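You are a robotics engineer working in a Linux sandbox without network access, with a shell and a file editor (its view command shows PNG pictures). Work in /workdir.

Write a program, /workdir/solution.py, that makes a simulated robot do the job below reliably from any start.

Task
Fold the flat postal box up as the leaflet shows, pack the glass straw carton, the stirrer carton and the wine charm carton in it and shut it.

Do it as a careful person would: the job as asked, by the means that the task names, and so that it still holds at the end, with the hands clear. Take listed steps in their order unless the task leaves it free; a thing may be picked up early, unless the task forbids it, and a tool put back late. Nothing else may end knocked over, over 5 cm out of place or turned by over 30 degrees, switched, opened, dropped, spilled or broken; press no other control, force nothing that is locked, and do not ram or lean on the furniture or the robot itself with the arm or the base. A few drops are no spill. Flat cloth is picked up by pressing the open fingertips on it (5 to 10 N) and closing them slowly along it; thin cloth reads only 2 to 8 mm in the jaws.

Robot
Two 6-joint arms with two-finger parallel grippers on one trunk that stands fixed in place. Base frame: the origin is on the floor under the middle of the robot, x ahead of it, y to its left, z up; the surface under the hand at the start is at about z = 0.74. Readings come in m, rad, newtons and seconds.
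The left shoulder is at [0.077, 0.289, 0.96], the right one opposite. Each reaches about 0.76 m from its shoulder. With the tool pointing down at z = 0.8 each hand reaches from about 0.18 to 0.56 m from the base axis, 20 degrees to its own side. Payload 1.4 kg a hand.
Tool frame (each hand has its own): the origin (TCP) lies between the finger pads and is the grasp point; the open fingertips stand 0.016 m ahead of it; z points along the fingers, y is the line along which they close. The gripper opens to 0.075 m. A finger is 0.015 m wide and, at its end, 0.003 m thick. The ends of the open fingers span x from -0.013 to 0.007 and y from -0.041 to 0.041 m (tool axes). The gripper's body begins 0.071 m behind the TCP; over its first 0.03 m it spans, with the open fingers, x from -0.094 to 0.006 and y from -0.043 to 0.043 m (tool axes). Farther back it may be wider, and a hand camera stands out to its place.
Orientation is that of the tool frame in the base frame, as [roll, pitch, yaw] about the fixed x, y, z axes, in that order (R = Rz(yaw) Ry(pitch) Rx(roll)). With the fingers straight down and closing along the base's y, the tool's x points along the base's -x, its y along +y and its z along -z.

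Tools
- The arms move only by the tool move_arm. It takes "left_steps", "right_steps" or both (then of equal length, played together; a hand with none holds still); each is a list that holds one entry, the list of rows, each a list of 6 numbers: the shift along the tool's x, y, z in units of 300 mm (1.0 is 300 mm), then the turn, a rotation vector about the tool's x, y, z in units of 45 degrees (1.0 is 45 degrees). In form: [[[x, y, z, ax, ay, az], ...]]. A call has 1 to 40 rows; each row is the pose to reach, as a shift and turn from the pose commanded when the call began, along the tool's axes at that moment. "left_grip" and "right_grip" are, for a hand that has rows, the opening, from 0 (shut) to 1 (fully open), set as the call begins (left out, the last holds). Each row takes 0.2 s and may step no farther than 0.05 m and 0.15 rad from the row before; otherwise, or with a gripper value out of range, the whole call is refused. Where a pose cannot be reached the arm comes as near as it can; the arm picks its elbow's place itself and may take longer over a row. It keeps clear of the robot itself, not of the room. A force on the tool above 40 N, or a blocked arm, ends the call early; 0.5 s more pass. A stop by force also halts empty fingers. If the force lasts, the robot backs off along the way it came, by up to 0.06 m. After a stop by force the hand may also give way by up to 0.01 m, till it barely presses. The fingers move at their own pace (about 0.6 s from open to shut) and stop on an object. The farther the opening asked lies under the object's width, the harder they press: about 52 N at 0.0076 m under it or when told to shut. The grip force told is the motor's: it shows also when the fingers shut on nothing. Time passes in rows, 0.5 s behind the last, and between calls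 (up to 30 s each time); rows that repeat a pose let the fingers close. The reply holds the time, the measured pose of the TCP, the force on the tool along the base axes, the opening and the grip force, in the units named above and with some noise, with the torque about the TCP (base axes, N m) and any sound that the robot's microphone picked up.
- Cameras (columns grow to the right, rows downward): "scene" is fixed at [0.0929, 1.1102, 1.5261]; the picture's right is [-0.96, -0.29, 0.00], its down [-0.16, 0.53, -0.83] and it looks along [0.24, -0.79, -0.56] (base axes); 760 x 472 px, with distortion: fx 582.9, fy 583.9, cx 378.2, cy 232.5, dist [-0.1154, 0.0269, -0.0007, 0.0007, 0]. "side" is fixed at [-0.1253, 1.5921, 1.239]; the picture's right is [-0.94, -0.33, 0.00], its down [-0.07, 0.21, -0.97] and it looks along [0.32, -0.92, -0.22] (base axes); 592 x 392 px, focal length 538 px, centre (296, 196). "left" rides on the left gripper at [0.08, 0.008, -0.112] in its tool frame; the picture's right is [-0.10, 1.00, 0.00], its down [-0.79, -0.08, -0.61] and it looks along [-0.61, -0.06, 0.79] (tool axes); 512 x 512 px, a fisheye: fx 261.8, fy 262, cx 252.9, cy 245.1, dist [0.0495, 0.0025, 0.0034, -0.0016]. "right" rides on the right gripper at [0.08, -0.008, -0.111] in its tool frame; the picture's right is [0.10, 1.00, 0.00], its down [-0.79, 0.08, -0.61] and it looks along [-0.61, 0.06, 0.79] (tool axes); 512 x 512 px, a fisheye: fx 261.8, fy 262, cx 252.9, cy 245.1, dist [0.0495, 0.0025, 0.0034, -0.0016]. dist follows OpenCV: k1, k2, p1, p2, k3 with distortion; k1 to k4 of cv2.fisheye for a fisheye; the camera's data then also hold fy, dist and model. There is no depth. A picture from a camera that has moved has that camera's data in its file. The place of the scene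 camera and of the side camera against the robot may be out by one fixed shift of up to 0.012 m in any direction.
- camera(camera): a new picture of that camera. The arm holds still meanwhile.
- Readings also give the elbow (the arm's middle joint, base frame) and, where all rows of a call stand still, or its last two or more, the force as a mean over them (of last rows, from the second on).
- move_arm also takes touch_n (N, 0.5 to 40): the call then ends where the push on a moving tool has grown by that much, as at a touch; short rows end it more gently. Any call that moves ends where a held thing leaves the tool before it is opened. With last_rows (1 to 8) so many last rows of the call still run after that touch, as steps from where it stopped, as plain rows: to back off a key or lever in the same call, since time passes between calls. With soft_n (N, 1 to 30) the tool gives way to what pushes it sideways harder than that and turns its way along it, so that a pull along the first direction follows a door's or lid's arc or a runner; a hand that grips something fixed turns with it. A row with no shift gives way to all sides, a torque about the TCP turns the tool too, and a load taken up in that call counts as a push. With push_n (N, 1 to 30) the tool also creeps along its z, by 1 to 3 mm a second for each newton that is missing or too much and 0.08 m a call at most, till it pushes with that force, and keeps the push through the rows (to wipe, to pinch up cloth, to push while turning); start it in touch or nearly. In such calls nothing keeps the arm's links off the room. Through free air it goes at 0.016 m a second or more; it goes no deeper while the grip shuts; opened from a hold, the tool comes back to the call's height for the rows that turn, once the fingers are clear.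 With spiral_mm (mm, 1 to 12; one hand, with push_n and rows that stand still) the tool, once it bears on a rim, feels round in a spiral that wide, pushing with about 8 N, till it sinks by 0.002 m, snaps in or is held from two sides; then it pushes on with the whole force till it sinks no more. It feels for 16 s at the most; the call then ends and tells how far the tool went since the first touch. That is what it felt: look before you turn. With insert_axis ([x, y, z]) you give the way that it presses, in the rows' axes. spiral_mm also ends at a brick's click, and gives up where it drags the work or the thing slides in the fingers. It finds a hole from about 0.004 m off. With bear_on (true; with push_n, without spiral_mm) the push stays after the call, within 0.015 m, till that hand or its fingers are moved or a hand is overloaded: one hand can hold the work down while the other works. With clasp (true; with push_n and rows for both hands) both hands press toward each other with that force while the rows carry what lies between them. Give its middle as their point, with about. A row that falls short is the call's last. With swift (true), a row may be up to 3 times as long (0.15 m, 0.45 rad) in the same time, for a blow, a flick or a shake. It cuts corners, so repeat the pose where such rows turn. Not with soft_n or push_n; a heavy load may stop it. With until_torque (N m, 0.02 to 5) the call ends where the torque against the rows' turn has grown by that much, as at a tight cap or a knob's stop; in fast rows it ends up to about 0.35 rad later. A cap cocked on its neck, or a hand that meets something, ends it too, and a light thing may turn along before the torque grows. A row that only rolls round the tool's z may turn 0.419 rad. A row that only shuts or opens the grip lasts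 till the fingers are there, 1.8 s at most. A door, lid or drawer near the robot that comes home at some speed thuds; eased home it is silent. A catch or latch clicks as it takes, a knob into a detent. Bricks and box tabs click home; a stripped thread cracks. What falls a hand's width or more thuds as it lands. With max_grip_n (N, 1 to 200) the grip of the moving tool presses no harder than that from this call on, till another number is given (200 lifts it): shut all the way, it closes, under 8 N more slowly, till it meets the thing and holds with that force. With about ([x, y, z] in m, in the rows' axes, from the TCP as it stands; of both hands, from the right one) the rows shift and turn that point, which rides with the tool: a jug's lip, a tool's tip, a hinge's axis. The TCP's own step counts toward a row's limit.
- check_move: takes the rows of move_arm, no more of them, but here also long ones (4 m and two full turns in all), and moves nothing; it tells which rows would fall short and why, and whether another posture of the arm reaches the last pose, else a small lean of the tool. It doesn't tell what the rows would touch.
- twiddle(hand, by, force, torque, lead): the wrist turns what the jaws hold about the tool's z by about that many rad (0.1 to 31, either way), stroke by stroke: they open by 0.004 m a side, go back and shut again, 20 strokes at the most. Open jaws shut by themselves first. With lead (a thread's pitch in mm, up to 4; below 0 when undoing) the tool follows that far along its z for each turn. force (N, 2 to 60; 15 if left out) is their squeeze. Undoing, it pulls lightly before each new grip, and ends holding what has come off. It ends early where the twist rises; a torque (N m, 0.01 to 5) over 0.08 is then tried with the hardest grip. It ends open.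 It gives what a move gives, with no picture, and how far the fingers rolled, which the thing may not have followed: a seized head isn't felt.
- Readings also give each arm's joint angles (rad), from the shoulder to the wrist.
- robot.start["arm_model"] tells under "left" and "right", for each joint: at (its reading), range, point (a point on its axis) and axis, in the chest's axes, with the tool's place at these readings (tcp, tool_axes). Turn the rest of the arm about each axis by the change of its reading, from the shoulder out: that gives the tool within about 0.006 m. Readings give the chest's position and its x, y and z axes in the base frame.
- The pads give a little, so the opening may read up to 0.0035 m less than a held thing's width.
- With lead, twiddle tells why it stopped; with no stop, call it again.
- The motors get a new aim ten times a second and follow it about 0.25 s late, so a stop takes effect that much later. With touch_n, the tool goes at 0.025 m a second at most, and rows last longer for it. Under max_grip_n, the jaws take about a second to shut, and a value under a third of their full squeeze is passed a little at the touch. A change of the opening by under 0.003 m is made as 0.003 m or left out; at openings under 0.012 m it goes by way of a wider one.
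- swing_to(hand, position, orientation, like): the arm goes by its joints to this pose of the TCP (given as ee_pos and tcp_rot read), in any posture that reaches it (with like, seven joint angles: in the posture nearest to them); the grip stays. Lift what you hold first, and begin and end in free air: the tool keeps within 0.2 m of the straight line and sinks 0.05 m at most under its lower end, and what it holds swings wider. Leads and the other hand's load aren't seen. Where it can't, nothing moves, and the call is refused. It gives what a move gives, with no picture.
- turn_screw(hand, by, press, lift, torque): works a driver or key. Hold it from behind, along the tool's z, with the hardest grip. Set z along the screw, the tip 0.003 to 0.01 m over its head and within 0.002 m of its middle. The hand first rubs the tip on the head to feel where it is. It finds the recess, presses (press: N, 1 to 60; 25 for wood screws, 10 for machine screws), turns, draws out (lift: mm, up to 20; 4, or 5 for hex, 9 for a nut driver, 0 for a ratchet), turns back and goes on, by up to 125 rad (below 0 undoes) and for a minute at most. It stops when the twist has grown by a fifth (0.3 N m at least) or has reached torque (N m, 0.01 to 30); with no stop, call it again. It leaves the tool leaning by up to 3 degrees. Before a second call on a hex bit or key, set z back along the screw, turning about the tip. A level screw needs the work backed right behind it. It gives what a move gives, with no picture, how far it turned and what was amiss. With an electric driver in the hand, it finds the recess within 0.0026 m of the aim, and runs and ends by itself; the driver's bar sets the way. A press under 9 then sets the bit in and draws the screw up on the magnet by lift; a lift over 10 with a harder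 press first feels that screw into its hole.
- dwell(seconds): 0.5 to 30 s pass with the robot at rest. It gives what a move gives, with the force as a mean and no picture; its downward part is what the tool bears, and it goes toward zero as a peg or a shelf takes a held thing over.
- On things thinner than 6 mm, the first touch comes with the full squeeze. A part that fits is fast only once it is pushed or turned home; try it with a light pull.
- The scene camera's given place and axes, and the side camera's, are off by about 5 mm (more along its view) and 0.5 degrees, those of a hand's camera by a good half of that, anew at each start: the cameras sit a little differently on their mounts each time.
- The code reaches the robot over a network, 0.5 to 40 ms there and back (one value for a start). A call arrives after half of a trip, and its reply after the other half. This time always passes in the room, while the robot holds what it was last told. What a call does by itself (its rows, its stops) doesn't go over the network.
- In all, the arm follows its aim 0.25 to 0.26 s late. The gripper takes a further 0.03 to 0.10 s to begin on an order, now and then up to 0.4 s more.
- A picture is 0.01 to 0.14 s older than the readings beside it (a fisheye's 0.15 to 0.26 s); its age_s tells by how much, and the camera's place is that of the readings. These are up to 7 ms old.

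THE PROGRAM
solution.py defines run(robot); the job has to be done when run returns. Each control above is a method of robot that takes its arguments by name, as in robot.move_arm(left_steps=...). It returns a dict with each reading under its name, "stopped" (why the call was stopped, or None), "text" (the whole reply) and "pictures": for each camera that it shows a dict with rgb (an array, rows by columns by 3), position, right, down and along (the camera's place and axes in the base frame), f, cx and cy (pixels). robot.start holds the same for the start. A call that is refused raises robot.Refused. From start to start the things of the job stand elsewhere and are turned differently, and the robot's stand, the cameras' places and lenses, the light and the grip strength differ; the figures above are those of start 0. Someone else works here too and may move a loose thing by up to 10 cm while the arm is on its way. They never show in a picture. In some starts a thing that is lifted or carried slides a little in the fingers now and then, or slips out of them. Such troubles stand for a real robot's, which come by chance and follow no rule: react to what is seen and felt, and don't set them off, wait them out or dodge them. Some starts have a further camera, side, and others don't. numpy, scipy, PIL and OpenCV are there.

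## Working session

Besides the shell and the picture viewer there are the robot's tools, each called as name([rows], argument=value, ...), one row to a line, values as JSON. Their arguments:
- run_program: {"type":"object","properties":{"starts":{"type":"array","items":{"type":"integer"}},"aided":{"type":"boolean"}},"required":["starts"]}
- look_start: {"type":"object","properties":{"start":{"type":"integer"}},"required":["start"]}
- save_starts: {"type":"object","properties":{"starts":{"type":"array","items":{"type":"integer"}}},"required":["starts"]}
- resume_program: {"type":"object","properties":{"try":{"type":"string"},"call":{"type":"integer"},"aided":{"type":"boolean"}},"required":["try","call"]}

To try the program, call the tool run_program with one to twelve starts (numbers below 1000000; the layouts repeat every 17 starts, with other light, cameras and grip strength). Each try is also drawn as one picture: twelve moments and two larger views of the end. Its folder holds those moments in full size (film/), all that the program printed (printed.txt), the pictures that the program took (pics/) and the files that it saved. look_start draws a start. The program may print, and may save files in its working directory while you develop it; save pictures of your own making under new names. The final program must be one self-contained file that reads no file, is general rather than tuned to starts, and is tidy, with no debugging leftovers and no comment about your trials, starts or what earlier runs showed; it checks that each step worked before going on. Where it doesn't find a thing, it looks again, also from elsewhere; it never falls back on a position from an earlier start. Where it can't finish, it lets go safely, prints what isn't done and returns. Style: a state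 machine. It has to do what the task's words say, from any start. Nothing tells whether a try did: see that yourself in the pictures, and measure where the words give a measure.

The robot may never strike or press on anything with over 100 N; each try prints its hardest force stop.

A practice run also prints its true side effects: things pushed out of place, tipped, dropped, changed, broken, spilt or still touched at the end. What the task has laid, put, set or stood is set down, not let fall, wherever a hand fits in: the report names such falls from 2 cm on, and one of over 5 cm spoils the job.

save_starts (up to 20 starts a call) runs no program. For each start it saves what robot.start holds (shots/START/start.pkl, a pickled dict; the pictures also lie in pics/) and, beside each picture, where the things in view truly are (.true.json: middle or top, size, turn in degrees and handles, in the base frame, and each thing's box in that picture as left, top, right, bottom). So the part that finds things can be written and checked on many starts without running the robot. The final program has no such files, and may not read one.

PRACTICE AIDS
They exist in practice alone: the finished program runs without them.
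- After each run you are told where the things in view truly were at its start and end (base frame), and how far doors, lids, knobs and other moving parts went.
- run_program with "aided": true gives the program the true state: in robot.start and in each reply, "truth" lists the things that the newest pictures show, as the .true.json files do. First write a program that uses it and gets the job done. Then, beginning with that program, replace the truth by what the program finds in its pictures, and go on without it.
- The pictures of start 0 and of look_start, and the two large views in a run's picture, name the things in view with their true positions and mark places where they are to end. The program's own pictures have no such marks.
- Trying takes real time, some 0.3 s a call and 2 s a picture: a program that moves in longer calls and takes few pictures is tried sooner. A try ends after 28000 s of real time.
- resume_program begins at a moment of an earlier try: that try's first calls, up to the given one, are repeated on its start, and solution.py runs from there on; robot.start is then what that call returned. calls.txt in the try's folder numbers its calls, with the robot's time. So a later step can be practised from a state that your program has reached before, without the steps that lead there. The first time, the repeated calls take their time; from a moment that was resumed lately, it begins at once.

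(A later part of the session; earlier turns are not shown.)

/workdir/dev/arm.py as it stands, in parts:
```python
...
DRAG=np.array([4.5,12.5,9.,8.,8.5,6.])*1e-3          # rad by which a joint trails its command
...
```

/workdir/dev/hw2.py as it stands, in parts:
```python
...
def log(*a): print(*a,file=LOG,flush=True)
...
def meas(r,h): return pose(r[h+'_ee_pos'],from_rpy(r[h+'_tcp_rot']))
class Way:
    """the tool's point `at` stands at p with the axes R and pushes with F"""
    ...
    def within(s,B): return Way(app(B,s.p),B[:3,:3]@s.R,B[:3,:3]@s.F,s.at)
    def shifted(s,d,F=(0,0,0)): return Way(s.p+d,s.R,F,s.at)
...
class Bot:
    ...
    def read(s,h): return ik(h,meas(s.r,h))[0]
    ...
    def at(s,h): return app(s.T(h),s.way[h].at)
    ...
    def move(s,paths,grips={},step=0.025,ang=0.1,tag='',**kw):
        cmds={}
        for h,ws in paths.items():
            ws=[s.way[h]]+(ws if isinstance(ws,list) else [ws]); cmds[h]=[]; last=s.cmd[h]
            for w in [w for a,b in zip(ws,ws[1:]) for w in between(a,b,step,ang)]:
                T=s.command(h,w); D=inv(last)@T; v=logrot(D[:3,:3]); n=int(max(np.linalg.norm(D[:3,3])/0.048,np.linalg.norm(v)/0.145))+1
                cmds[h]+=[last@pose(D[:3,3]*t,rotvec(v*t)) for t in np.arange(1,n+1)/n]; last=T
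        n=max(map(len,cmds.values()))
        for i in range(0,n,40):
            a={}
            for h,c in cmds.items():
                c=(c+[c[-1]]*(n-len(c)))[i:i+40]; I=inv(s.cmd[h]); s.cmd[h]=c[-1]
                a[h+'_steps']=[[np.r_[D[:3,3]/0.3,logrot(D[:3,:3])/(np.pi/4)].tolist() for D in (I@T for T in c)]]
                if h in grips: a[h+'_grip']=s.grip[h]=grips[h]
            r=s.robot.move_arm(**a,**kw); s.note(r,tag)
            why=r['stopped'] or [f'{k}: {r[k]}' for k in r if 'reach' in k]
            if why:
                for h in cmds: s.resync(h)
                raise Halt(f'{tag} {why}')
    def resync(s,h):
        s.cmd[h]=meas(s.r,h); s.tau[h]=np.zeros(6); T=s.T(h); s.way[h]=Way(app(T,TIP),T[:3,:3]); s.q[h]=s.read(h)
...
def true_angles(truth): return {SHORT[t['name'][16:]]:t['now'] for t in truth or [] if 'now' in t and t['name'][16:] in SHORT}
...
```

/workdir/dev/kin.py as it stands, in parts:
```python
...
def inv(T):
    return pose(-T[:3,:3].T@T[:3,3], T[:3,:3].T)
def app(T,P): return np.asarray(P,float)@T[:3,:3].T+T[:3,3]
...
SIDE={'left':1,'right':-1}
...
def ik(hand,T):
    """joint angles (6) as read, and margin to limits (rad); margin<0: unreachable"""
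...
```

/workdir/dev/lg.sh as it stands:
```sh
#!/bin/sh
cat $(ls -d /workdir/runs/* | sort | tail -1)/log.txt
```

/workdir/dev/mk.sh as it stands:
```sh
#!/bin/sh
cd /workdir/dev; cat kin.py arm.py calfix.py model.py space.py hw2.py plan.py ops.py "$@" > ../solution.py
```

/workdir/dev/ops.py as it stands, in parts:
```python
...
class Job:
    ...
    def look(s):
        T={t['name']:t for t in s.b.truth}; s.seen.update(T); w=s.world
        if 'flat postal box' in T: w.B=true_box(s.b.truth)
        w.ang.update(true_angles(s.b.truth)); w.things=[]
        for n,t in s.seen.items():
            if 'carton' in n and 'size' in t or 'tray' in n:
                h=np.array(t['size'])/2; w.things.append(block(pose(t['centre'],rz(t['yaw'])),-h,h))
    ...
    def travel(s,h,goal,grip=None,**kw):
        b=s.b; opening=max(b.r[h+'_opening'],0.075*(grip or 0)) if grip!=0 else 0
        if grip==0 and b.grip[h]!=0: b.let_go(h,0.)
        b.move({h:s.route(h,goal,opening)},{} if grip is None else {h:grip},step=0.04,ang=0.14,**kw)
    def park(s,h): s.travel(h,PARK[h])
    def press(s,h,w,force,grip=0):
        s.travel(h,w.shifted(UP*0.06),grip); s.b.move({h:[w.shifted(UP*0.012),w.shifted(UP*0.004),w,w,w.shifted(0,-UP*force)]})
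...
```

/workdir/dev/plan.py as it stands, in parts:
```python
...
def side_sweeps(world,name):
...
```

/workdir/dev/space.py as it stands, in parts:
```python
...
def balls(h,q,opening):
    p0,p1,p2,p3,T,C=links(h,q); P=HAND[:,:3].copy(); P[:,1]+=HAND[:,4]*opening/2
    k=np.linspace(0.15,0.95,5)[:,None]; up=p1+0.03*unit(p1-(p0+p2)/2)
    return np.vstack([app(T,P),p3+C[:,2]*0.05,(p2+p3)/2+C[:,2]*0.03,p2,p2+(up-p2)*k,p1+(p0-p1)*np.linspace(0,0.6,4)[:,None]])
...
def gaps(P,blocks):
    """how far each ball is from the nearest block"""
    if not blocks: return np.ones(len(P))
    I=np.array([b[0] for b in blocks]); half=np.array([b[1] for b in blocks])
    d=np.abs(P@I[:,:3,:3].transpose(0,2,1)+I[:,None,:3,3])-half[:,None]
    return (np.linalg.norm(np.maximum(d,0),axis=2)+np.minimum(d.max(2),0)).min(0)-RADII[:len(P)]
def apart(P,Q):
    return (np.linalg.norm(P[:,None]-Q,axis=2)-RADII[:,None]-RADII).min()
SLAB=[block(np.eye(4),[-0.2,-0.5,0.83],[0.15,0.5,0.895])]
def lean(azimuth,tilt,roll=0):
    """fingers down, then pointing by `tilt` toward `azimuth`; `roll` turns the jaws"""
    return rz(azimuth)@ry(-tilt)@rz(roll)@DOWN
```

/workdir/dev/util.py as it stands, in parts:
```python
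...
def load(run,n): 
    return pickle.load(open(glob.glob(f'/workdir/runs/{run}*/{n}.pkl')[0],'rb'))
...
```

run_program(starts=[0], aided=true)

```text
start 0: the program ran to its end; ended at 360 s after 157 calls; force stops 0; side effects: none; picture: runs/021_start0/film.png
truly, at the start (base frame, m): flat postal box middle [0.393, 0.166, 0.741], turned -92.0 degrees; glass straw carton middle [0.25, -0.158, 0.753], turned 71.0 degrees; flat postal box inside top [0.395, 0.166, 0.743], turned -92.0 degrees; stirrer carton middle [0.319, -0.185, 0.753], turned 68.0 degrees; wine charm carton middle [0.387, -0.213, 0.754], turned 65.0 degrees; white order tray middle [0.319, -0.185, 0.746], turned 68.0 degrees; flat postal box front wall middle [0.29, 0.169, 0.741], turned to -0.0 degrees (shut 90.0, open 0.0); flat postal box wall top middle [0.26, 0.17, 0.741], turned to -0.0 degrees (shut 90.0, open 0.0); flat postal box right front ear middle [0.287, 0.041, 0.741], turned to -0.0 degrees (shut 90.0, open 0.0); flat postal box inner wall middle [0.231, 0.171, 0.741], turned to 0.0 degrees (shut 90.0, open 0.0); flat postal box right side middle [0.39, 0.038, 0.741], turned to 0.0 degrees (shut 90.0, open 0.0); flat postal box left front ear middle [0.295, 0.297, 0.741], turned to -0.0 degrees (shut 90.0, open 0.0); flat postal box back wall middle [0.497, 0.162, 0.741], turned to -0.0 degrees (shut 90.0, open 0.0); flat postal box left side middle [0.397, 0.294, 0.741], turned to 0.0 degrees (shut 90.0, open 0.0); flat postal box right back ear middle [0.492, 0.035, 0.741], turned to 0.0 degrees (shut 90.0, open 0.0); flat postal box left back ear middle [0.5, 0.29, 0.741], turned to 0.0 degrees (shut 90.0, open 0.0)
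truly, at the end (base frame, m): flat postal box middle [0.398, 0.168, 0.742], turned -90.0 degrees; glass straw carton middle [0.25, -0.158, 0.753], turned 71.0 degrees; flat postal box inside top [0.4, 0.168, 0.743], turned -90.0 degrees; stirrer carton middle [0.319, -0.185, 0.753], turned 68.0 degrees; wine charm carton middle [0.387, -0.213, 0.754], turned 65.0 degrees; flat postal box right back ear middle [0.497, 0.076, 0.771], turned to 31.7 degrees (shut 90.0, open 0.0); flat postal box right side middle [0.399, 0.061, 0.768], turned to 78.4 degrees (shut 90.0, open 0.0); flat postal box back wall middle [0.502, 0.168, 0.741], turned to 0.0 degrees (shut 90.0, open 0.0); flat postal box right lid wing middle [0.603, 0.051, 0.742], turned to 0.0 degrees (shut 90.0, open 0.0); flat postal box left back ear middle [0.473, 0.248, 0.775], turned to 87.2 degrees (shut 90.0, open 0.0); flat postal box lid middle [0.6, 0.168, 0.741], turned to -0.0 degrees (shut 90.0, open 0.0); flat postal box right front ear middle [0.323, 0.089, 0.773], turned to 85.5 degrees (shut 90.0, open 0.0); flat postal box left side middle [0.398, 0.276, 0.767], turned to 75.0 degrees (shut 90.0, open 0.0); flat postal box front wall middle [0.295, 0.168, 0.742], turned to -0.0 degrees (shut 90.0, open 0.0); white order tray middle [0.319, -0.185, 0.746], turned 68.0 degrees; flat postal box left front ear middle [0.321, 0.248, 0.775], turned to 82.4 degrees (shut 90.0, open 0.0)
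truly, parts that move: flat postal box front wall turns from 90 (shut) to 0 (open) degrees: -0 at the start, -0.1 to 0.9 on the way, -0 at the end; flat postal box wall top turns from 90 (shut) to 0 (open) degrees: -0 at the start, -0 to 0.5 on the way, 0.5 at the end; flat postal box right front ear turns from 90 (shut) to 0 (open) degrees: -0 at the start, -0 to 143.8 on the way, 85.5 at the end; flat postal box inner wall turns from 90 (shut) to 0 (open) degrees: 0 at the start, 0 to 0 on the way, -0 at the end; flat postal box right side turns from 90 (shut) to 0 (open) degrees: 0 at the start, 0 to 132 on the way, 78.4 at the end; flat postal box left front ear turns from 90 (shut) to 0 (open) degrees: -0 at the start, -0.5 to 138.8 on the way, 82.4 at the end; flat postal box back wall turns from 90 (shut) to 0 (open) degrees: -0 at the start, -1.4 to 0.9 on the way, 0 at the end; flat postal box left side turns from 90 (shut) to 0 (open) degrees: 0 at the start, 0 to 134.4 on the way, 75 at the end
```

```bash
cd /workdir/dev; ./lg.sh | cut -c1-220 | grep -v '^  t=.* [LR]=[0-9]*$'
```

```text
pry L left 0 1 23 room 74
 4(9,70) 8(8,70) 11(11,67) 15(10,66) 19(9,66) 3(0,47) 3(0,31) -> L=3
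pry L left 0 1 23 room 73
 9(9,69) 12(13,69) 13(4,59) 5(0,45) 5(0,26) -> L=5
pry L left 0 1 23 room 71
 9(14,69) 14(14,69) 12(4,58) 4(0,34) -> L=3
L left score 2.1 rooms 36 34 37 F 16 z [ 0.     -0.5299 -0.848 ] hold [-0.05   0.02   0.001]
held t=103 | l (-4 76 30) e(-4 3 -2) F(-4 -1 2) g0 | r (-49 25 8) e(1 5 7) F(-1 -2 -16) g0 | box 1 1 1 -0 0 L=134
L=80
pry R left 0 -1 23 room 57
 4(8,69) 8(14,69) 12(13,68) 16(11,68) 20(10,68) 24(7,63) 26(5,54) 26(14,49) 29(15,48) 32(15,48) 34(15,48) 37(15,48) -> L=79 R=13
R right score 2.2 rooms 36 37 29 F 16 z [ 0.      0.5299 -0.848 ] hold [-0.    -0.02   0.001]
held t=174 | l (-6 -16 1) e(-6 4 0) F(-2 2 -11) g0 | r (-5 -81 26) e(-5 -8 -6) F(2 6 -3) g0 | box -1 2 1 -0 0 L=79 R=132
L=79 R=78
lf left score 1.1 rooms 25 28 19 F 10 z [ 0.  0. -1.] hold [ 0.    -0.05   0.001]
  t=197 | l (-120 113 24) e(-3 1 -4) F(-1 0 3) g0 | box -0 0 1 -0 0 L=81 R=78 lf=7
  t=198 | l (-120 98 27) e(-3 1 -4) F(-1 1 5) g0 | box -0 0 1 -0 0 L=90 R=78 lf=15
  t=199 | l (-116 83 28) e(-6 0 -4) F(-1 2 8) g0 | box -0 0 1 -0 0 L=92 R=78 lf=30
  t=200 | l (-108 73 31) e(-7 1 -3) F(-0 1 7) g0 | box -0 0 1 -0 0 L=90 R=78 lf=48
  t=201 | l (-103 69 33) e(-9 2 -4) F(1 1 4) g0 | box -0 0 1 -0 0 L=89 R=78 lf=57
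  t=202 | l (-99 67 35) e(-15 3 -4) F(2 1 6) g0 | box -0 0 1 -0 0 L=88 R=78 lf=65
  t=203 | l (-82 71 40) e(-13 5 -2) F(3 0 2) g0 | box -0 0 1 -0 0 L=81 R=78 lf=103
  t=204 | l (-66 78 41) e(-13 4 -2) F(2 1 2) g0 | box -0 0 1 -0 0 L=81 R=78 lf=138
held t=217 | l (-65 79 41) e(-12 4 -2) F(2 1 2) g0 | r (-1 -48 5) e(-1 2 4) F(1 1 -12) g0 | box 1 0 1 -0 0 L=80 R=78 lf=139
L=80 R=78 lf=82
rf right score 1.2 rooms 20 51 20 F 10 z [ 0.  0. -1.] hold [0.11  0.    0.001]
  t=240 | r (-121 -131 26) e(-1 -1 -0) F(0 1 -0) g0 | box 0 0 1 -0 0 L=80 R=78 rf=6
  t=241 | r (-123 -108 31) e(-3 -5 1) F(1 2 -0) g0 | box 0 0 1 -0 0 L=80 R=89 rf=15
  t=242 | r (-114 -88 33) e(-4 -5 1) F(2 2 -0) g0 | box 0 0 1 -0 0 L=80 R=90 rf=35
  t=243 | r (-103 -76 35) e(-3 -3 -0) F(1 1 1) g0 | box 0 0 1 -0 0 L=80 R=89 rf=53
  t=244 | r (-94 -71 37) e(-5 -3 -0) F(2 1 -0) g0 | box 0 0 2 -0 0 L=80 R=88 lf=82 rf=70
  t=245 | r (-77 -71 40) e(-2 -4 -0) F(1 1 1) g0 | box 0 0 3 -0 1 L=80 R=85 lf=82 rf=99 B=1
  t=246 | r (-63 -76 41) e(-4 -4 -1) F(2 1 -0) g0 | box 0 0 2 -0 0 L=80 R=78 lf=82 rf=120
  t=247 | r (-48 -85 37) e(-1 -4 -4) F(1 -1 2) g0 | box 0 0 1 -0 0 L=80 R=68 rf=143
held t=260 | l (106 -1 3) e(-4 -1 2) F(-7 4 -0) g0 | r (-47 -85 37) e(0 -4 -4) F(0 -1 2) g0 | box 0 0 1 -0 0 L=80 R=68 rf=144
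L=80 R=68 lf=82 rf=86
lb left score 1.3 rooms 24 20 22 F 10 z [ 0.  0. -1.] hold [-0.11  -0.05   0.001]
  t=284 | l (113 130 33) e(-2 -4 8) F(-4 1 7) g0 | box 0 0 2 -0 0 L=80 R=68 lf=82 rf=86
  t=285 | l (113 110 35) e(-4 -2 7) F(-3 1 7) g0 | box 0 0 2 -0 0 L=85 R=68 lf=82 rf=86 lb=7
  t=286 | l (112 98 38) e(-4 1 7) F(-3 0 5) g0 | box 0 0 2 -0 0 L=92 R=68 lf=82 rf=86 lb=16
  t=287 | l (106 83 37) e(-4 1 5) F(-4 1 8) g0 | box 0 0 2 -0 0 L=92 R=68 lf=82 rf=86 lb=42
  t=288 | l (96 73 37) e(-4 1 3) F(-4 1 8) g0 | box 0 0 2 -0 0 L=92 R=68 lf=82 rf=86 lb=66
  t=289 | l (86 67 38) e(-3 1 2) F(-6 1 10) g0 | box 0 0 2 -0 0 L=92 R=68 lf=82 rf=86 lb=84
  t=290 | l (73 67 41) e(-2 2 2) F(-6 1 9) g0 | box 0 0 2 -0 1 L=90 R=68 lf=82 rf=86 lb=106 B=-1
  t=291 | l (59 74 42) e(-0 3 1) F(-6 2 9) g0 | box 0 0 2 -0 0 L=88 R=68 lf=82 rf=86 lb=129
  t=292 | l (44 85 41) e(-2 3 1) F(-5 2 8) g0 | box 0 0 2 -0 0 L=79 R=68 lf=82 rf=86 lb=147
held t=305 | l (43 85 41) e(-3 4 1) F(-5 1 8) g0 | r (-111 -49 5) e(-1 1 4) F(1 1 -12) g0 | box 0 0 2 -0 0 L=78 R=68 lf=82 rf=86 lb=146
L=75 R=68 lf=82 rf=86 lb=87
rb left score 0.6 rooms 26 23 28 F 10 z [ 0.0885 -0.2432 -0.9659] hold [-0.11  -0.05   0.001]
  t=330 | l (107 -154 25) e(-8 -3 12) F(-4 3 5) g0 | box 1 1 2 -0 0 L=75 R=68 lf=82 rf=86
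  t=332 | l (112 -132 29) e(-7 -1 7) F(-5 3 7) g0 | box 1 1 2 -0 0 L=75 R=70 lf=82 rf=86 rb=2
  t=333 | l (113 -118 32) e(-10 -2 5) F(-5 3 7) g0 | box 1 1 2 -0 0 R=83 lf=82 rf=86 lb=87 rb=6
  t=334 | l (114 -104 39) e(-7 -6 7) F(-6 4 7) g0 | box 1 1 2 -0 0 R=92 lf=82 rf=86 lb=87 rb=12
  t=335 | l (105 -88 48) e(-1 -7 9) F(-7 4 7) g0 | box 1 1 3 -0 1 F=1 R=92 lf=82 rf=86 lb=87 rb=36 B=-1
  t=336 | l (94 -80 51) e(-0 -6 9) F(-7 4 6) g0 | box 1 1 3 -0 1 F=1 R=90 lf=82 rf=86 lb=87 rb=56 B=-1
  t=337 | l (76 -77 52) e(-6 -4 6) F(-7 4 8) g0 | box 1 1 2 -0 0 R=79 lf=82 rf=86 lb=87 rb=32
  t=338 | l (53 -78 49) e(-13 -2 2) F(-5 3 7) g0 | box 1 1 2 -0 0 R=78 lf=82 rf=86 lb=87 rb=32
  t=339 | l (34 -90 45) e(-16 -4 -0) F(-4 3 7) g0 | box 1 1 2 -0 0 L=75 R=78 lf=82 rf=86 lb=87 rb=32
held t=352 | l (33 -90 45) e(-16 -4 0) F(-4 3 7) g0 | r (-110 -45 7) e(-0 5 6) F(-0 -1 -11) g0 | box 1 1 2 -0 0 L=75 R=78 lf=82 rf=86 lb=87 rb=32
R=78 lf=82 rf=86 lb=87 rb=32
```

```bash
cd /workdir/dev; ./lg.sh | sed -n '7,14p' | cut -c1-150; cat > t1.py <<'E'
from off import *
import sys
R=pickle.load(open(glob.glob(f'../runs/{sys.argv[1]}*/rec.pkl')[0],'rb')); keys=set(R[0]['r'])
last={}
for i,k in enumerate(R):
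    r=k['r']
    if not float(sys.argv[2])<r['time']<float(sys.argv[3]): continue
    o=f"{i} {r['time']:.0f} {set(r)-keys or ''}"
    for h in SIDE:
        q=ik(h,meas(r,h))[0]; d=ik(h,k['cmd'][h])[0]-q-DRAG*k['sense'][h]
        o+=f' {h[0]} '+' '.join(f'{x*1e3:4.0f}' for x in d)
    P=[balls(h,ik(h,k['cmd'][h])[0],r[h+'_opening']) for h in SIDE]
    print(o,f'apart {apart(*P)*1e3:.0f} slab {gaps(P[0],SLAB).min()*1e3:.0f} {gaps(P[1],SLAB).min()*1e3:.0f}')
E
python3 t1.py 021 180 286
```

```text
L left score 2.1 rooms 36 34 37 F 16 z [ 0.     -0.5299 -0.848 ] hold [-0.05   0.02   0.001]
  t=82 | l (-1 173 2) e(-1 1 1) F(-5 -0 4) g0 | box 1 -0 1 -0 0 L=3
  t=83 | l (-1 156 1) e(-1 6 -1) F(-4 -2 1) g0 | box 1 -0 1 -0 0 L=3
  t=84 | l (-2 155 9) e(-2 10 -2) F(-4 -4 4) g0 | box 1 1 1 -0 0 L=12
  t=85 | l (-2 151 20) e(-2 14 -4) F(-5 -6 5) g0 | box 1 -0 1 -0 0 L=24
  t=86 | l (-0 139 35) e(-0 12 1) F(-4 -6 4) g0 | box 1 -0 1 -0 0 L=47
  t=87 | l (0 121 44) e(0 5 4) F(-4 -4 3) g0 | box 1 -0 1 -0 0 L=70
  t=88 | l (-1 110 42) e(-1 5 -1) F(-6 -3 4) g0 | box 1 -0 1 -0 0 L=83
87 181  l    1   64  -94   69    7   22 r    2   -2    1   -2    6    3 apart 346 slab 95 123
88 184 {"left joints allow a turn about the tool's z of"} l   42   81 -101   58   36   50 r    2   -3    0   -2    6    3 apart 481 slab 124 123
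89 189  l   43   83 -102   58   37   49 r    1   -9   22   -5    7    2 apart 168 slab 124 68
90 191  l   43   83 -103   58   37   49 r   -1   74   31    4    3    3 apart 228 slab 124 55
91 194 {"left joints allow a turn about the tool's z of"} l   28   52  -74   72   31   47 r   -1   74   32    3    3    3 apart 126 slab 81 55
92 196 {"left joints allow a turn about the tool's z of"} l   28   16  -59   85   32   44 r   -1   73   33    2    3    3 apart 133 slab 60 55
93 197 {"left joints allow a turn about the tool's z of"} l   23   28  -63   82   22   43 r   -1   73   33    2    3    3 apart 115 slab 59 55
94 198 {"left joints allow a turn about the tool's z of"} l   22   36  -71   84   17   37 r   -1   73   33    2    3    3 apart 100 slab 63 55
95 199 {"left joints allow a turn about the tool's z of"} l   13   35  -76   79   10   34 r   -1   73   33    2    3    3 apart 84 slab 71 55
96 200 {"left joints allow a turn about the tool's z of"} l    9   39  -78   69   10   32 r   -1   73   33    2    3    3 apart 68 slab 82 55
97 201 {"left joints allow a turn about the tool's z of"} l   12   37  -79   62   14   38 r   -1   73   33    2    3    3 apart 60 slab 89 55
98 202 {"left joints allow a turn about the tool's z of"} l    7   38  -85   43   13   29 r   -1   73   33    2    3    3 apart 51 slab 100 55
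99 203 {"left joints allow a turn about the tool's z of"} l   14   48  -86   45   19   35 r   -1   73   33    2    3    3 apart 48 slab 116 55
100 204 {"left joints allow a turn about the tool's z of"} l    9   47  -82   45   27   30 r   -1   73   34    2    3    3 apart 44 slab 119 55
101 217 {'left_mean force', 'right_mean force'} l   11   46  -82   47   26   30 r   -1   72   36    1    3    3 apart 44 slab 119 55
102 218 {"left joints allow a turn about the tool's z of"} l   19   68  -89   73   13   32 r   -1   72   36    1    3    3 apart 78 slab 108 55
103 220  l   20   69  -89   74   14   32 r   -0   -2  -17   11    6    3 apart 66 slab 108 70
104 225  l   20   71  -90   75   15   32 r   -4   -2   -3    2   -5   -8 apart 339 slab 108 123
105 226 {'left_mean force', 'right_mean force'} l   20   70  -89   75   15   32 r   -3   -2   -3    1   -4   -8 apart 339 slab 108 123
106 230 {"left joints allow a turn about the tool's z of"} l   -5   79 -103   83    4   10 r   -4   -3   -1   -3   -5   -8 apart 357 slab 93 123
107 232 {"left joints allow a turn about the tool's z of"} l   -4  108  -65   89   41    5 r   -4   -2   -2   -2   -5   -8 apart 370 slab 80 123
108 237  l   -6  109  -67   90   41    5 r    1   -9   -1   -3    5   -1 apart 110 slab 80 52
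109 239  l   -6  109  -67   90   41    5 r   -1   -2    0   -5    5   -1 apart 130 slab 80 49
110 240  l   -6  109  -67   90   41    5 r    2   -2    2   -8    4   -1 apart 100 slab 80 46
111 241  l   -6  109  -67   91   41    5 r    2    3   -9  -18    7   -2 apart 75 slab 80 46
112 242  l   -6  109  -67   90   41    5 r   -1    6  -15  -17   13   -5 apart 57 slab 80 56
113 243  l   -6  109  -67   90   41    5 r   -2    4  -14  -11   18    0 apart 53 slab 80 73
114 244  l   -6  109  -67   90   41    5 r   -7    2  -11  -15   20   -6 apart 46 slab 80 71
115 245  l   -6  109  -67   90   41    5 r   -3    7  -17   -8   24   -3 apart 36 slab 80 67
116 246  l   -6  109  -67   90   41    5 r   -7    4   -9  -12   25   -6 apart 32 slab 80 65
117 247  l   -6  109  -67   90   41    5 r   -3   -0   -7    2   26   -0 apart 31 slab 80 68
118 260 {'left_mean force', 'right_mean force'} l   -6  110  -70   94   41    5 r   -3    2  -11    5   22    1 apart 31 slab 80 68
119 261  l   -6  110  -70   94   41    5 r    3  -14  -10   10    6    5 apart 21 slab 80 83
120 263 {"left joints allow a turn about the tool's z of"} l  -11   80 -127   91    5   14 r    2   -9  -13   14    5    5 apart 49 slab 95 83
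121 267  l  -11   80 -126   92    5   15 r   -4   -6   -4    9   -5   -0 apart 356 slab 95 123
122 271 {"left joints allow a turn about the tool's z of"} l   36   76  -91   56   30   49 r   -3   -6   -4    8   -4    0 apart 480 slab 124 123
123 276  l   36   76  -92   56   30   49 r   -3    1    0   -7   -0   -3 apart 145 slab 124 36
124 278  l   37   77  -93   57   30   49 r   -1   64   31   -9  -37    7 apart 173 slab 124 23
125 282 {"left joints allow a turn about the tool's z of"} l    1   94 -126   83   25   26 r   -3   65   29   -7  -38    7 apart 118 slab 83 23
126 284 {"left joints allow a turn about the tool's z of"} l    0   79 -113   87   26   22 r   -3   65   29   -7  -38    7 apart 114 slab 78 23
127 285 {"left joints allow a turn about the tool's z of"} l    4   80 -121   88   19   24 r   -3   65   30   -7  -38    7 apart 110 slab 78 23
```

```bash
cd /workdir/dev; sed -i 's/{set(r)-keys or ..}/{[x for x in set(r)-keys if "allow" not in x and "mean" not in x] or ""}/; s/o=f"{i} {r\[.time.\]:.0f} \(.*\)"$/o=f"""{i} {r["time"]:.0f} \1 """/' t1.py; python3 t1.py 021 0 125 | cut -c1-60 | awk '{print}' | head -64 | paste - - 
```

```text
0 1   l    0    1   -2    2   -1   -1 r   -1    3   -9    4 	1 4   l    0   -1   -5    2   -8   -4 r    0    2   -7    5 
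2 7   l    3   91   41  -21   67   -4 r    0    3   -6    3 	3 13   l    2   92   40  -20   67   -6 r    0    3   -5    4
4 14   l    2   90   45  -27   82   -4 r    0    3   -4    3	5 15   l    2   87   50  -30   65    1 r    0    3   -4    3
6 16   l    2   87   51  -31   44    7 r   -0    4   -6    5	7 17   l    1   88   46  -26   28   12 r    0    4   -5    5
8 18   l    2   80   57  -40   11   14 r    1    4   -5    4	9 20   l   -6   74   56  -34   -3    5 r    1    4   -5    4
10 21   l  -11   68   51  -27   -9    8 r    1    4   -4    	11 23   l   -3   76   58  -55  -83   14 r    1    4   -3    
12 25   l   -1    1   -5    4  -25   -4 r    1    5   -4    	13 26   l    2    3  -10    5    0    4 r    1    4   -3    
14 29   l    1   90   42  -27   64   -6 r    1    4   -3    	15 35   l    1   88   45  -31   63   -7 r    1    6   -3    
16 36   l   -3   91   41  -30   72   -8 r    1    6   -3    	17 37   l   -0   91   41  -27   61   -1 r    1    6   -3    
18 39   l   -3   84   51  -38   18    4 r    1    5   -2    	19 40   l   -5   82   46  -30    0    7 r    2    6   -3    
20 41   l   -6   69   51  -30   -2    3 r    2    6   -3    	21 42   l    5   79   54  -49  -84   19 r    2    6   -2    
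22 44   l   -0   -1   -1   -2  -25    3 r    2    8   -3    	23 46   l    1   -0   -3    0   -0    3 r    2    8   -3    
24 48   l    1   91   41  -24   64   -8 r    2    8   -3    	25 55   l    1   91   41  -25   66   -8 r    2    6    0    
26 56   l   -1   89   45  -27   78   -8 r    2    7   -1    	27 58   l   -2   89   46  -28   57   -6 r    2    7   -0    
28 59   l   -4   88   46  -29   15    4 r    2    7   -0    	29 61   l   -9   74   45  -50   -1    2 r    2    7    0    
30 63 ['left hand out of reach, approached as far as the arm	31 65   l   -3   58  -85   76  -13   13 r    2    7    1    
32 68   l   33   77  -92   57   28   52 r    3    7    1    	33 69   l   33   77  -92   58   26   49 r    4    8   -0    
34 73   l   33   78  -92   58   27   50 r   -3    3   -5    	35 75   l   33   78  -90   57   27   50 r   -1  121   60   5
36 77   l   37   80  -89   54   35   51 r   -2  123   54   5	37 80   l   11   32  -57   44   22   42 r   -2  122   55   5
38 82   l   11   28  -46   42   23   43 r   -2  122   56   5	39 83   l   22   27  -45   47    9   37 r   -2  122   56   5
40 84   l   31   25  -51   55  -30   54 r   -2  122   56   5	41 85   l   40   21  -52   65  -60   69 r   -2  122   56   5
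42 86   l   38   41  -52   60  -71   60 r   -2  122   56   5	43 87   l   28   49  -54   57  -47   52 r   -2  122   55   5
44 88   l   30   41  -60   72  -38   48 r   -2  122   55   5	45 89   l   27   42  -57   68  -32   47 r   -2  122   55   5
46 90   l   19   44  -63   67  -18   39 r   -2  122   56   5	47 91   l   17   46  -54   53  -10   40 r   -2  122   56   5
48 103   l   16   45  -56   57  -10   38 r   -2  122   54   	49 105   l   17   52  -79   50    7   35 r   -2  122   55   
50 107   l   16   52  -77   49    7   34 r   -1   -4   -5   	51 111   l   15   53  -77   50    7   34 r   -3   -1   -6   
52 115   l  -20   82 -121   90  -18   -3 r   -0   -1   -7   	53 118   l  -15  166  -47   47    5   -2 r    0   -0   -8   
54 124   l  -18  160  -35   36    7   -3 r   -0    1   -9   	55 125   l  -20  155  -33   34   -6   -8 r    0    1   -9   
```

```bash
cd /workdir/dev; python3 - <<'E'
import pickle
R=pickle.load(open('../runs/021_start0/rec.pkl','rb')); print([l for l in R[30]['r']['text'].split('\n') if 'reach' in l], [l for l in R[88]['r']['text'].split('\n') if 'allow' in l])
s=open('hw2.py').read()
s=s.replace("                for h in cmds: s.resync(h)\n","                for h in cmds:\n                    if 'now the measured' in str(why): s.resync(h)\n")
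open('hw2.py','w').write(s)
E
cat > e1.py <<'E'
def experiment(b):
    j=Job(b); j.look(); w=j.world; w.ang['L']=10
    (c,k),top=side_sweeps(w,'L'); w.ang['L']=0; j.park('left'); j.press(k.hand,k.ways[0],k.force); h='left'
    for t,N in product((32,24,18,12,6),(6,10)):
        j.look(); B=w.B; R=lean(-90,t,90); at=[0,0.003*np.sign(-R[1,1]),0.0145]; z0=0.006*np.sin(np.radians(t))
        W=lambda v,z,F=(0,0,0):Way([0,v,z+z0],R,F,at).within(B)
        j.travel(h,W(0.168,0.03),0); b.move({h:[W(0.168,0.006),W(0.166,-0.001,(0,0,-2)),W(0.160,-0.001,(0,-1.2,-2)),W(0.155,-0.001,(0,-2,-2)),W(0.155,-0.001,(0,-N,-1.5))]},step=0.004)
        f=lambda:f' {true_angles(b.truth)["L"]:.1f}({" ".join(f"{x:.1f}" for x in app(inv(B),b.at(h))[1:]*1e3-[0,z0*1e3])})'
        o=f't={t} N={N}'+f()
        for z in (0.003,0.006,0.009,0.012):
            b.move({h:W(0.155-z*z*10,z,(0,-N,min(z*300,3)))},step=0.002); o+=f()
            if true_angles(b.truth)['L']>9 or app(inv(B),b.at(h))[1]<0.145: break
        b.move({h:[b.way[h].shifted(0),W(0.17,0.015)]}); j.look(); log(o,'->',w.ang['L'],app(inv(B),w.B[:3,3])[:2]*1e3)
E
./mk.sh e1.py
```

```text
["left hand out of reach, approached as far as the arm can: row 1 (row 1: the arm can't take that pose from this posture; short by 0.0 m and 0.052 rad)"] ["left joints allow a turn about the tool's z of: [1.745, -2.443]"]
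```

run_program(starts=[0], aided=true)

```text
start 0: the program ran to its end; ended at 95 s after 61 calls; force stops 0; side effects: postal box is still touched; picture: runs/022_start0/film.png
truly, at the start (base frame, m): flat postal box middle [0.393, 0.166, 0.741], turned -92.0 degrees; glass straw carton middle [0.25, -0.158, 0.753], turned 71.0 degrees; flat postal box inside top [0.395, 0.166, 0.743], turned -92.0 degrees; stirrer carton middle [0.319, -0.185, 0.753], turned 68.0 degrees; wine charm carton middle [0.387, -0.213, 0.754], turned 65.0 degrees; white order tray middle [0.319, -0.185, 0.746], turned 68.0 degrees; flat postal box front wall middle [0.29, 0.169, 0.741], turned to -0.0 degrees (shut 90.0, open 0.0); flat postal box wall top middle [0.26, 0.17, 0.741], turned to -0.0 degrees (shut 90.0, open 0.0); flat postal box right front ear middle [0.287, 0.041, 0.741], turned to -0.0 degrees (shut 90.0, open 0.0); flat postal box inner wall middle [0.231, 0.171, 0.741], turned to 0.0 degrees (shut 90.0, open 0.0); flat postal box right side middle [0.39, 0.038, 0.741], turned to 0.0 degrees (shut 90.0, open 0.0); flat postal box left front ear middle [0.295, 0.297, 0.741], turned to -0.0 degrees (shut 90.0, open 0.0); flat postal box back wall middle [0.497, 0.162, 0.741], turned to -0.0 degrees (shut 90.0, open 0.0); flat postal box left side middle [0.397, 0.294, 0.741], turned to 0.0 degrees (shut 90.0, open 0.0); flat postal box right back ear middle [0.492, 0.035, 0.741], turned to 0.0 degrees (shut 90.0, open 0.0); flat postal box left back ear middle [0.5, 0.29, 0.741], turned to 0.0 degrees (shut 90.0, open 0.0)
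truly, at the end (base frame, m): flat postal box middle [0.396, 0.166, 0.741], turned -93.0 degrees; glass straw carton middle [0.25, -0.158, 0.753], turned 71.0 degrees; flat postal box inside top [0.398, 0.166, 0.743], turned -93.0 degrees; stirrer carton middle [0.319, -0.185, 0.753], turned 68.0 degrees; wine charm carton middle [0.387, -0.213, 0.754], turned 65.0 degrees; flat postal box left side middle [0.403, 0.294, 0.741], turned to 0.0 degrees (shut 90.0, open 0.0); flat postal box front wall middle [0.293, 0.171, 0.742], turned to 0.0 degrees (shut 90.0, open 0.0); flat postal box wall top middle [0.263, 0.173, 0.742], turned to -0.0 degrees (shut 90.0, open 0.0); flat postal box inner wall middle [0.234, 0.174, 0.742], turned to -0.0 degrees (shut 90.0, open 0.0); flat postal box left front ear middle [0.3, 0.299, 0.742], turned to 0.0 degrees (shut 90.0, open 0.0); flat postal box left back ear middle [0.505, 0.288, 0.742], turned to 0.0 degrees (shut 90.0, open 0.0); flat postal box right front ear middle [0.287, 0.043, 0.742], turned to 0.0 degrees (shut 90.0, open 0.0); flat postal box right side middle [0.389, 0.038, 0.742], turned to 0.0 degrees (shut 90.0, open 0.0); flat postal box back wall middle [0.499, 0.16, 0.741], turned to 0.0 degrees (shut 90.0, open 0.0); flat postal box right back ear middle [0.492, 0.032, 0.742], turned to 0.0 degrees (shut 90.0, open 0.0); flat postal box left lid wing middle [0.606, 0.272, 0.742], turned to 0.0 degrees (shut 90.0, open 0.0)
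truly, parts that move: flat postal box front wall turns from 90 (shut) to 0 (open) degrees: -0 at the start, -0 to -0 on the way, 0 at the end; flat postal box wall top turns from 90 (shut) to 0 (open) degrees: -0 at the start, -0 to -0 on the way, -0 at the end; flat postal box right front ear turns from 90 (shut) to 0 (open) degrees: -0 at the start, -0 to -0 on the way, 0 at the end; flat postal box inner wall turns from 90 (shut) to 0 (open) degrees: 0 at the start, 0 to 0 on the way, -0 at the end; flat postal box right side turns from 90 (shut) to 0 (open) degrees: 0 at the start, 0 to 0 on the way, 0 at the end; flat postal box left front ear turns from 90 (shut) to 0 (open) degrees: -0 at the start, -0 to -0 on the way, 0 at the end; flat postal box back wall turns from 90 (shut) to 0 (open) degrees: -0 at the start, -0 to -0 on the way, 0 at the end; flat postal box left side turns from 90 (shut) to 0 (open) degrees: 0 at the start, 0 to 10.6 on the way, 0 at the end
```

```bash
cd /workdir/dev; ./lg.sh | cut -c1-220
```

```text
t=32 N=6 -0.0(154.2 0.6) 0.0(142.0 6.4) -> 0.0 [0.1728 0.8063]
t=32 N=10 0.0(153.3 -0.7) 0.0(153.0 0.5) 0.9(119.0 16.8) -> 0.9 [-0.  0.]
t=24 N=6 0.7(153.4 -0.1) 0.8(153.2 0.4) 0.9(129.3 12.5) -> 0.9 [0.1999 0.0061]
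t=24 N=10 0.8(152.9 -0.5) 0.8(153.1 -0.0) 2.6(152.9 1.6) 0.3(123.8 14.7) -> 0.3 [ 0.8119 -0.3753]
t=18 N=6 0.1(153.2 -0.2) 0.1(153.1 0.1) 1.1(130.5 9.4) -> 1.1 [-0.  0.]
t=18 N=10 0.7(153.1 -0.4) 0.9(153.0 0.3) 3.4(152.7 2.6) 0.0(125.8 13.6) -> 0.0 [ 0.4155 -0.3839]
t=12 N=6 0.0(153.3 -0.4) 0.4(153.2 0.5) 1.2(133.1 8.0) -> 1.2 [0. 0.]
t=12 N=10 0.7(152.9 -0.4) 0.9(153.0 0.4) 4.0(153.0 3.2) 7.7(152.5 6.9) 0.0(110.8 18.4) -> 0.0 [0.39   0.2189]
t=6 N=6 -0.0(153.1 -0.3) 1.0(153.3 1.2) 3.2(153.0 3.6) 0.7(128.0 11.7) -> 0.7 [0.1997 0.0107]
t=6 N=10 0.6(153.1 -0.3) 0.7(153.1 0.0) 5.1(152.5 4.3) 7.9(152.1 7.1) 10.6(151.7 9.6) -> 0.0 [0. 0.]
```

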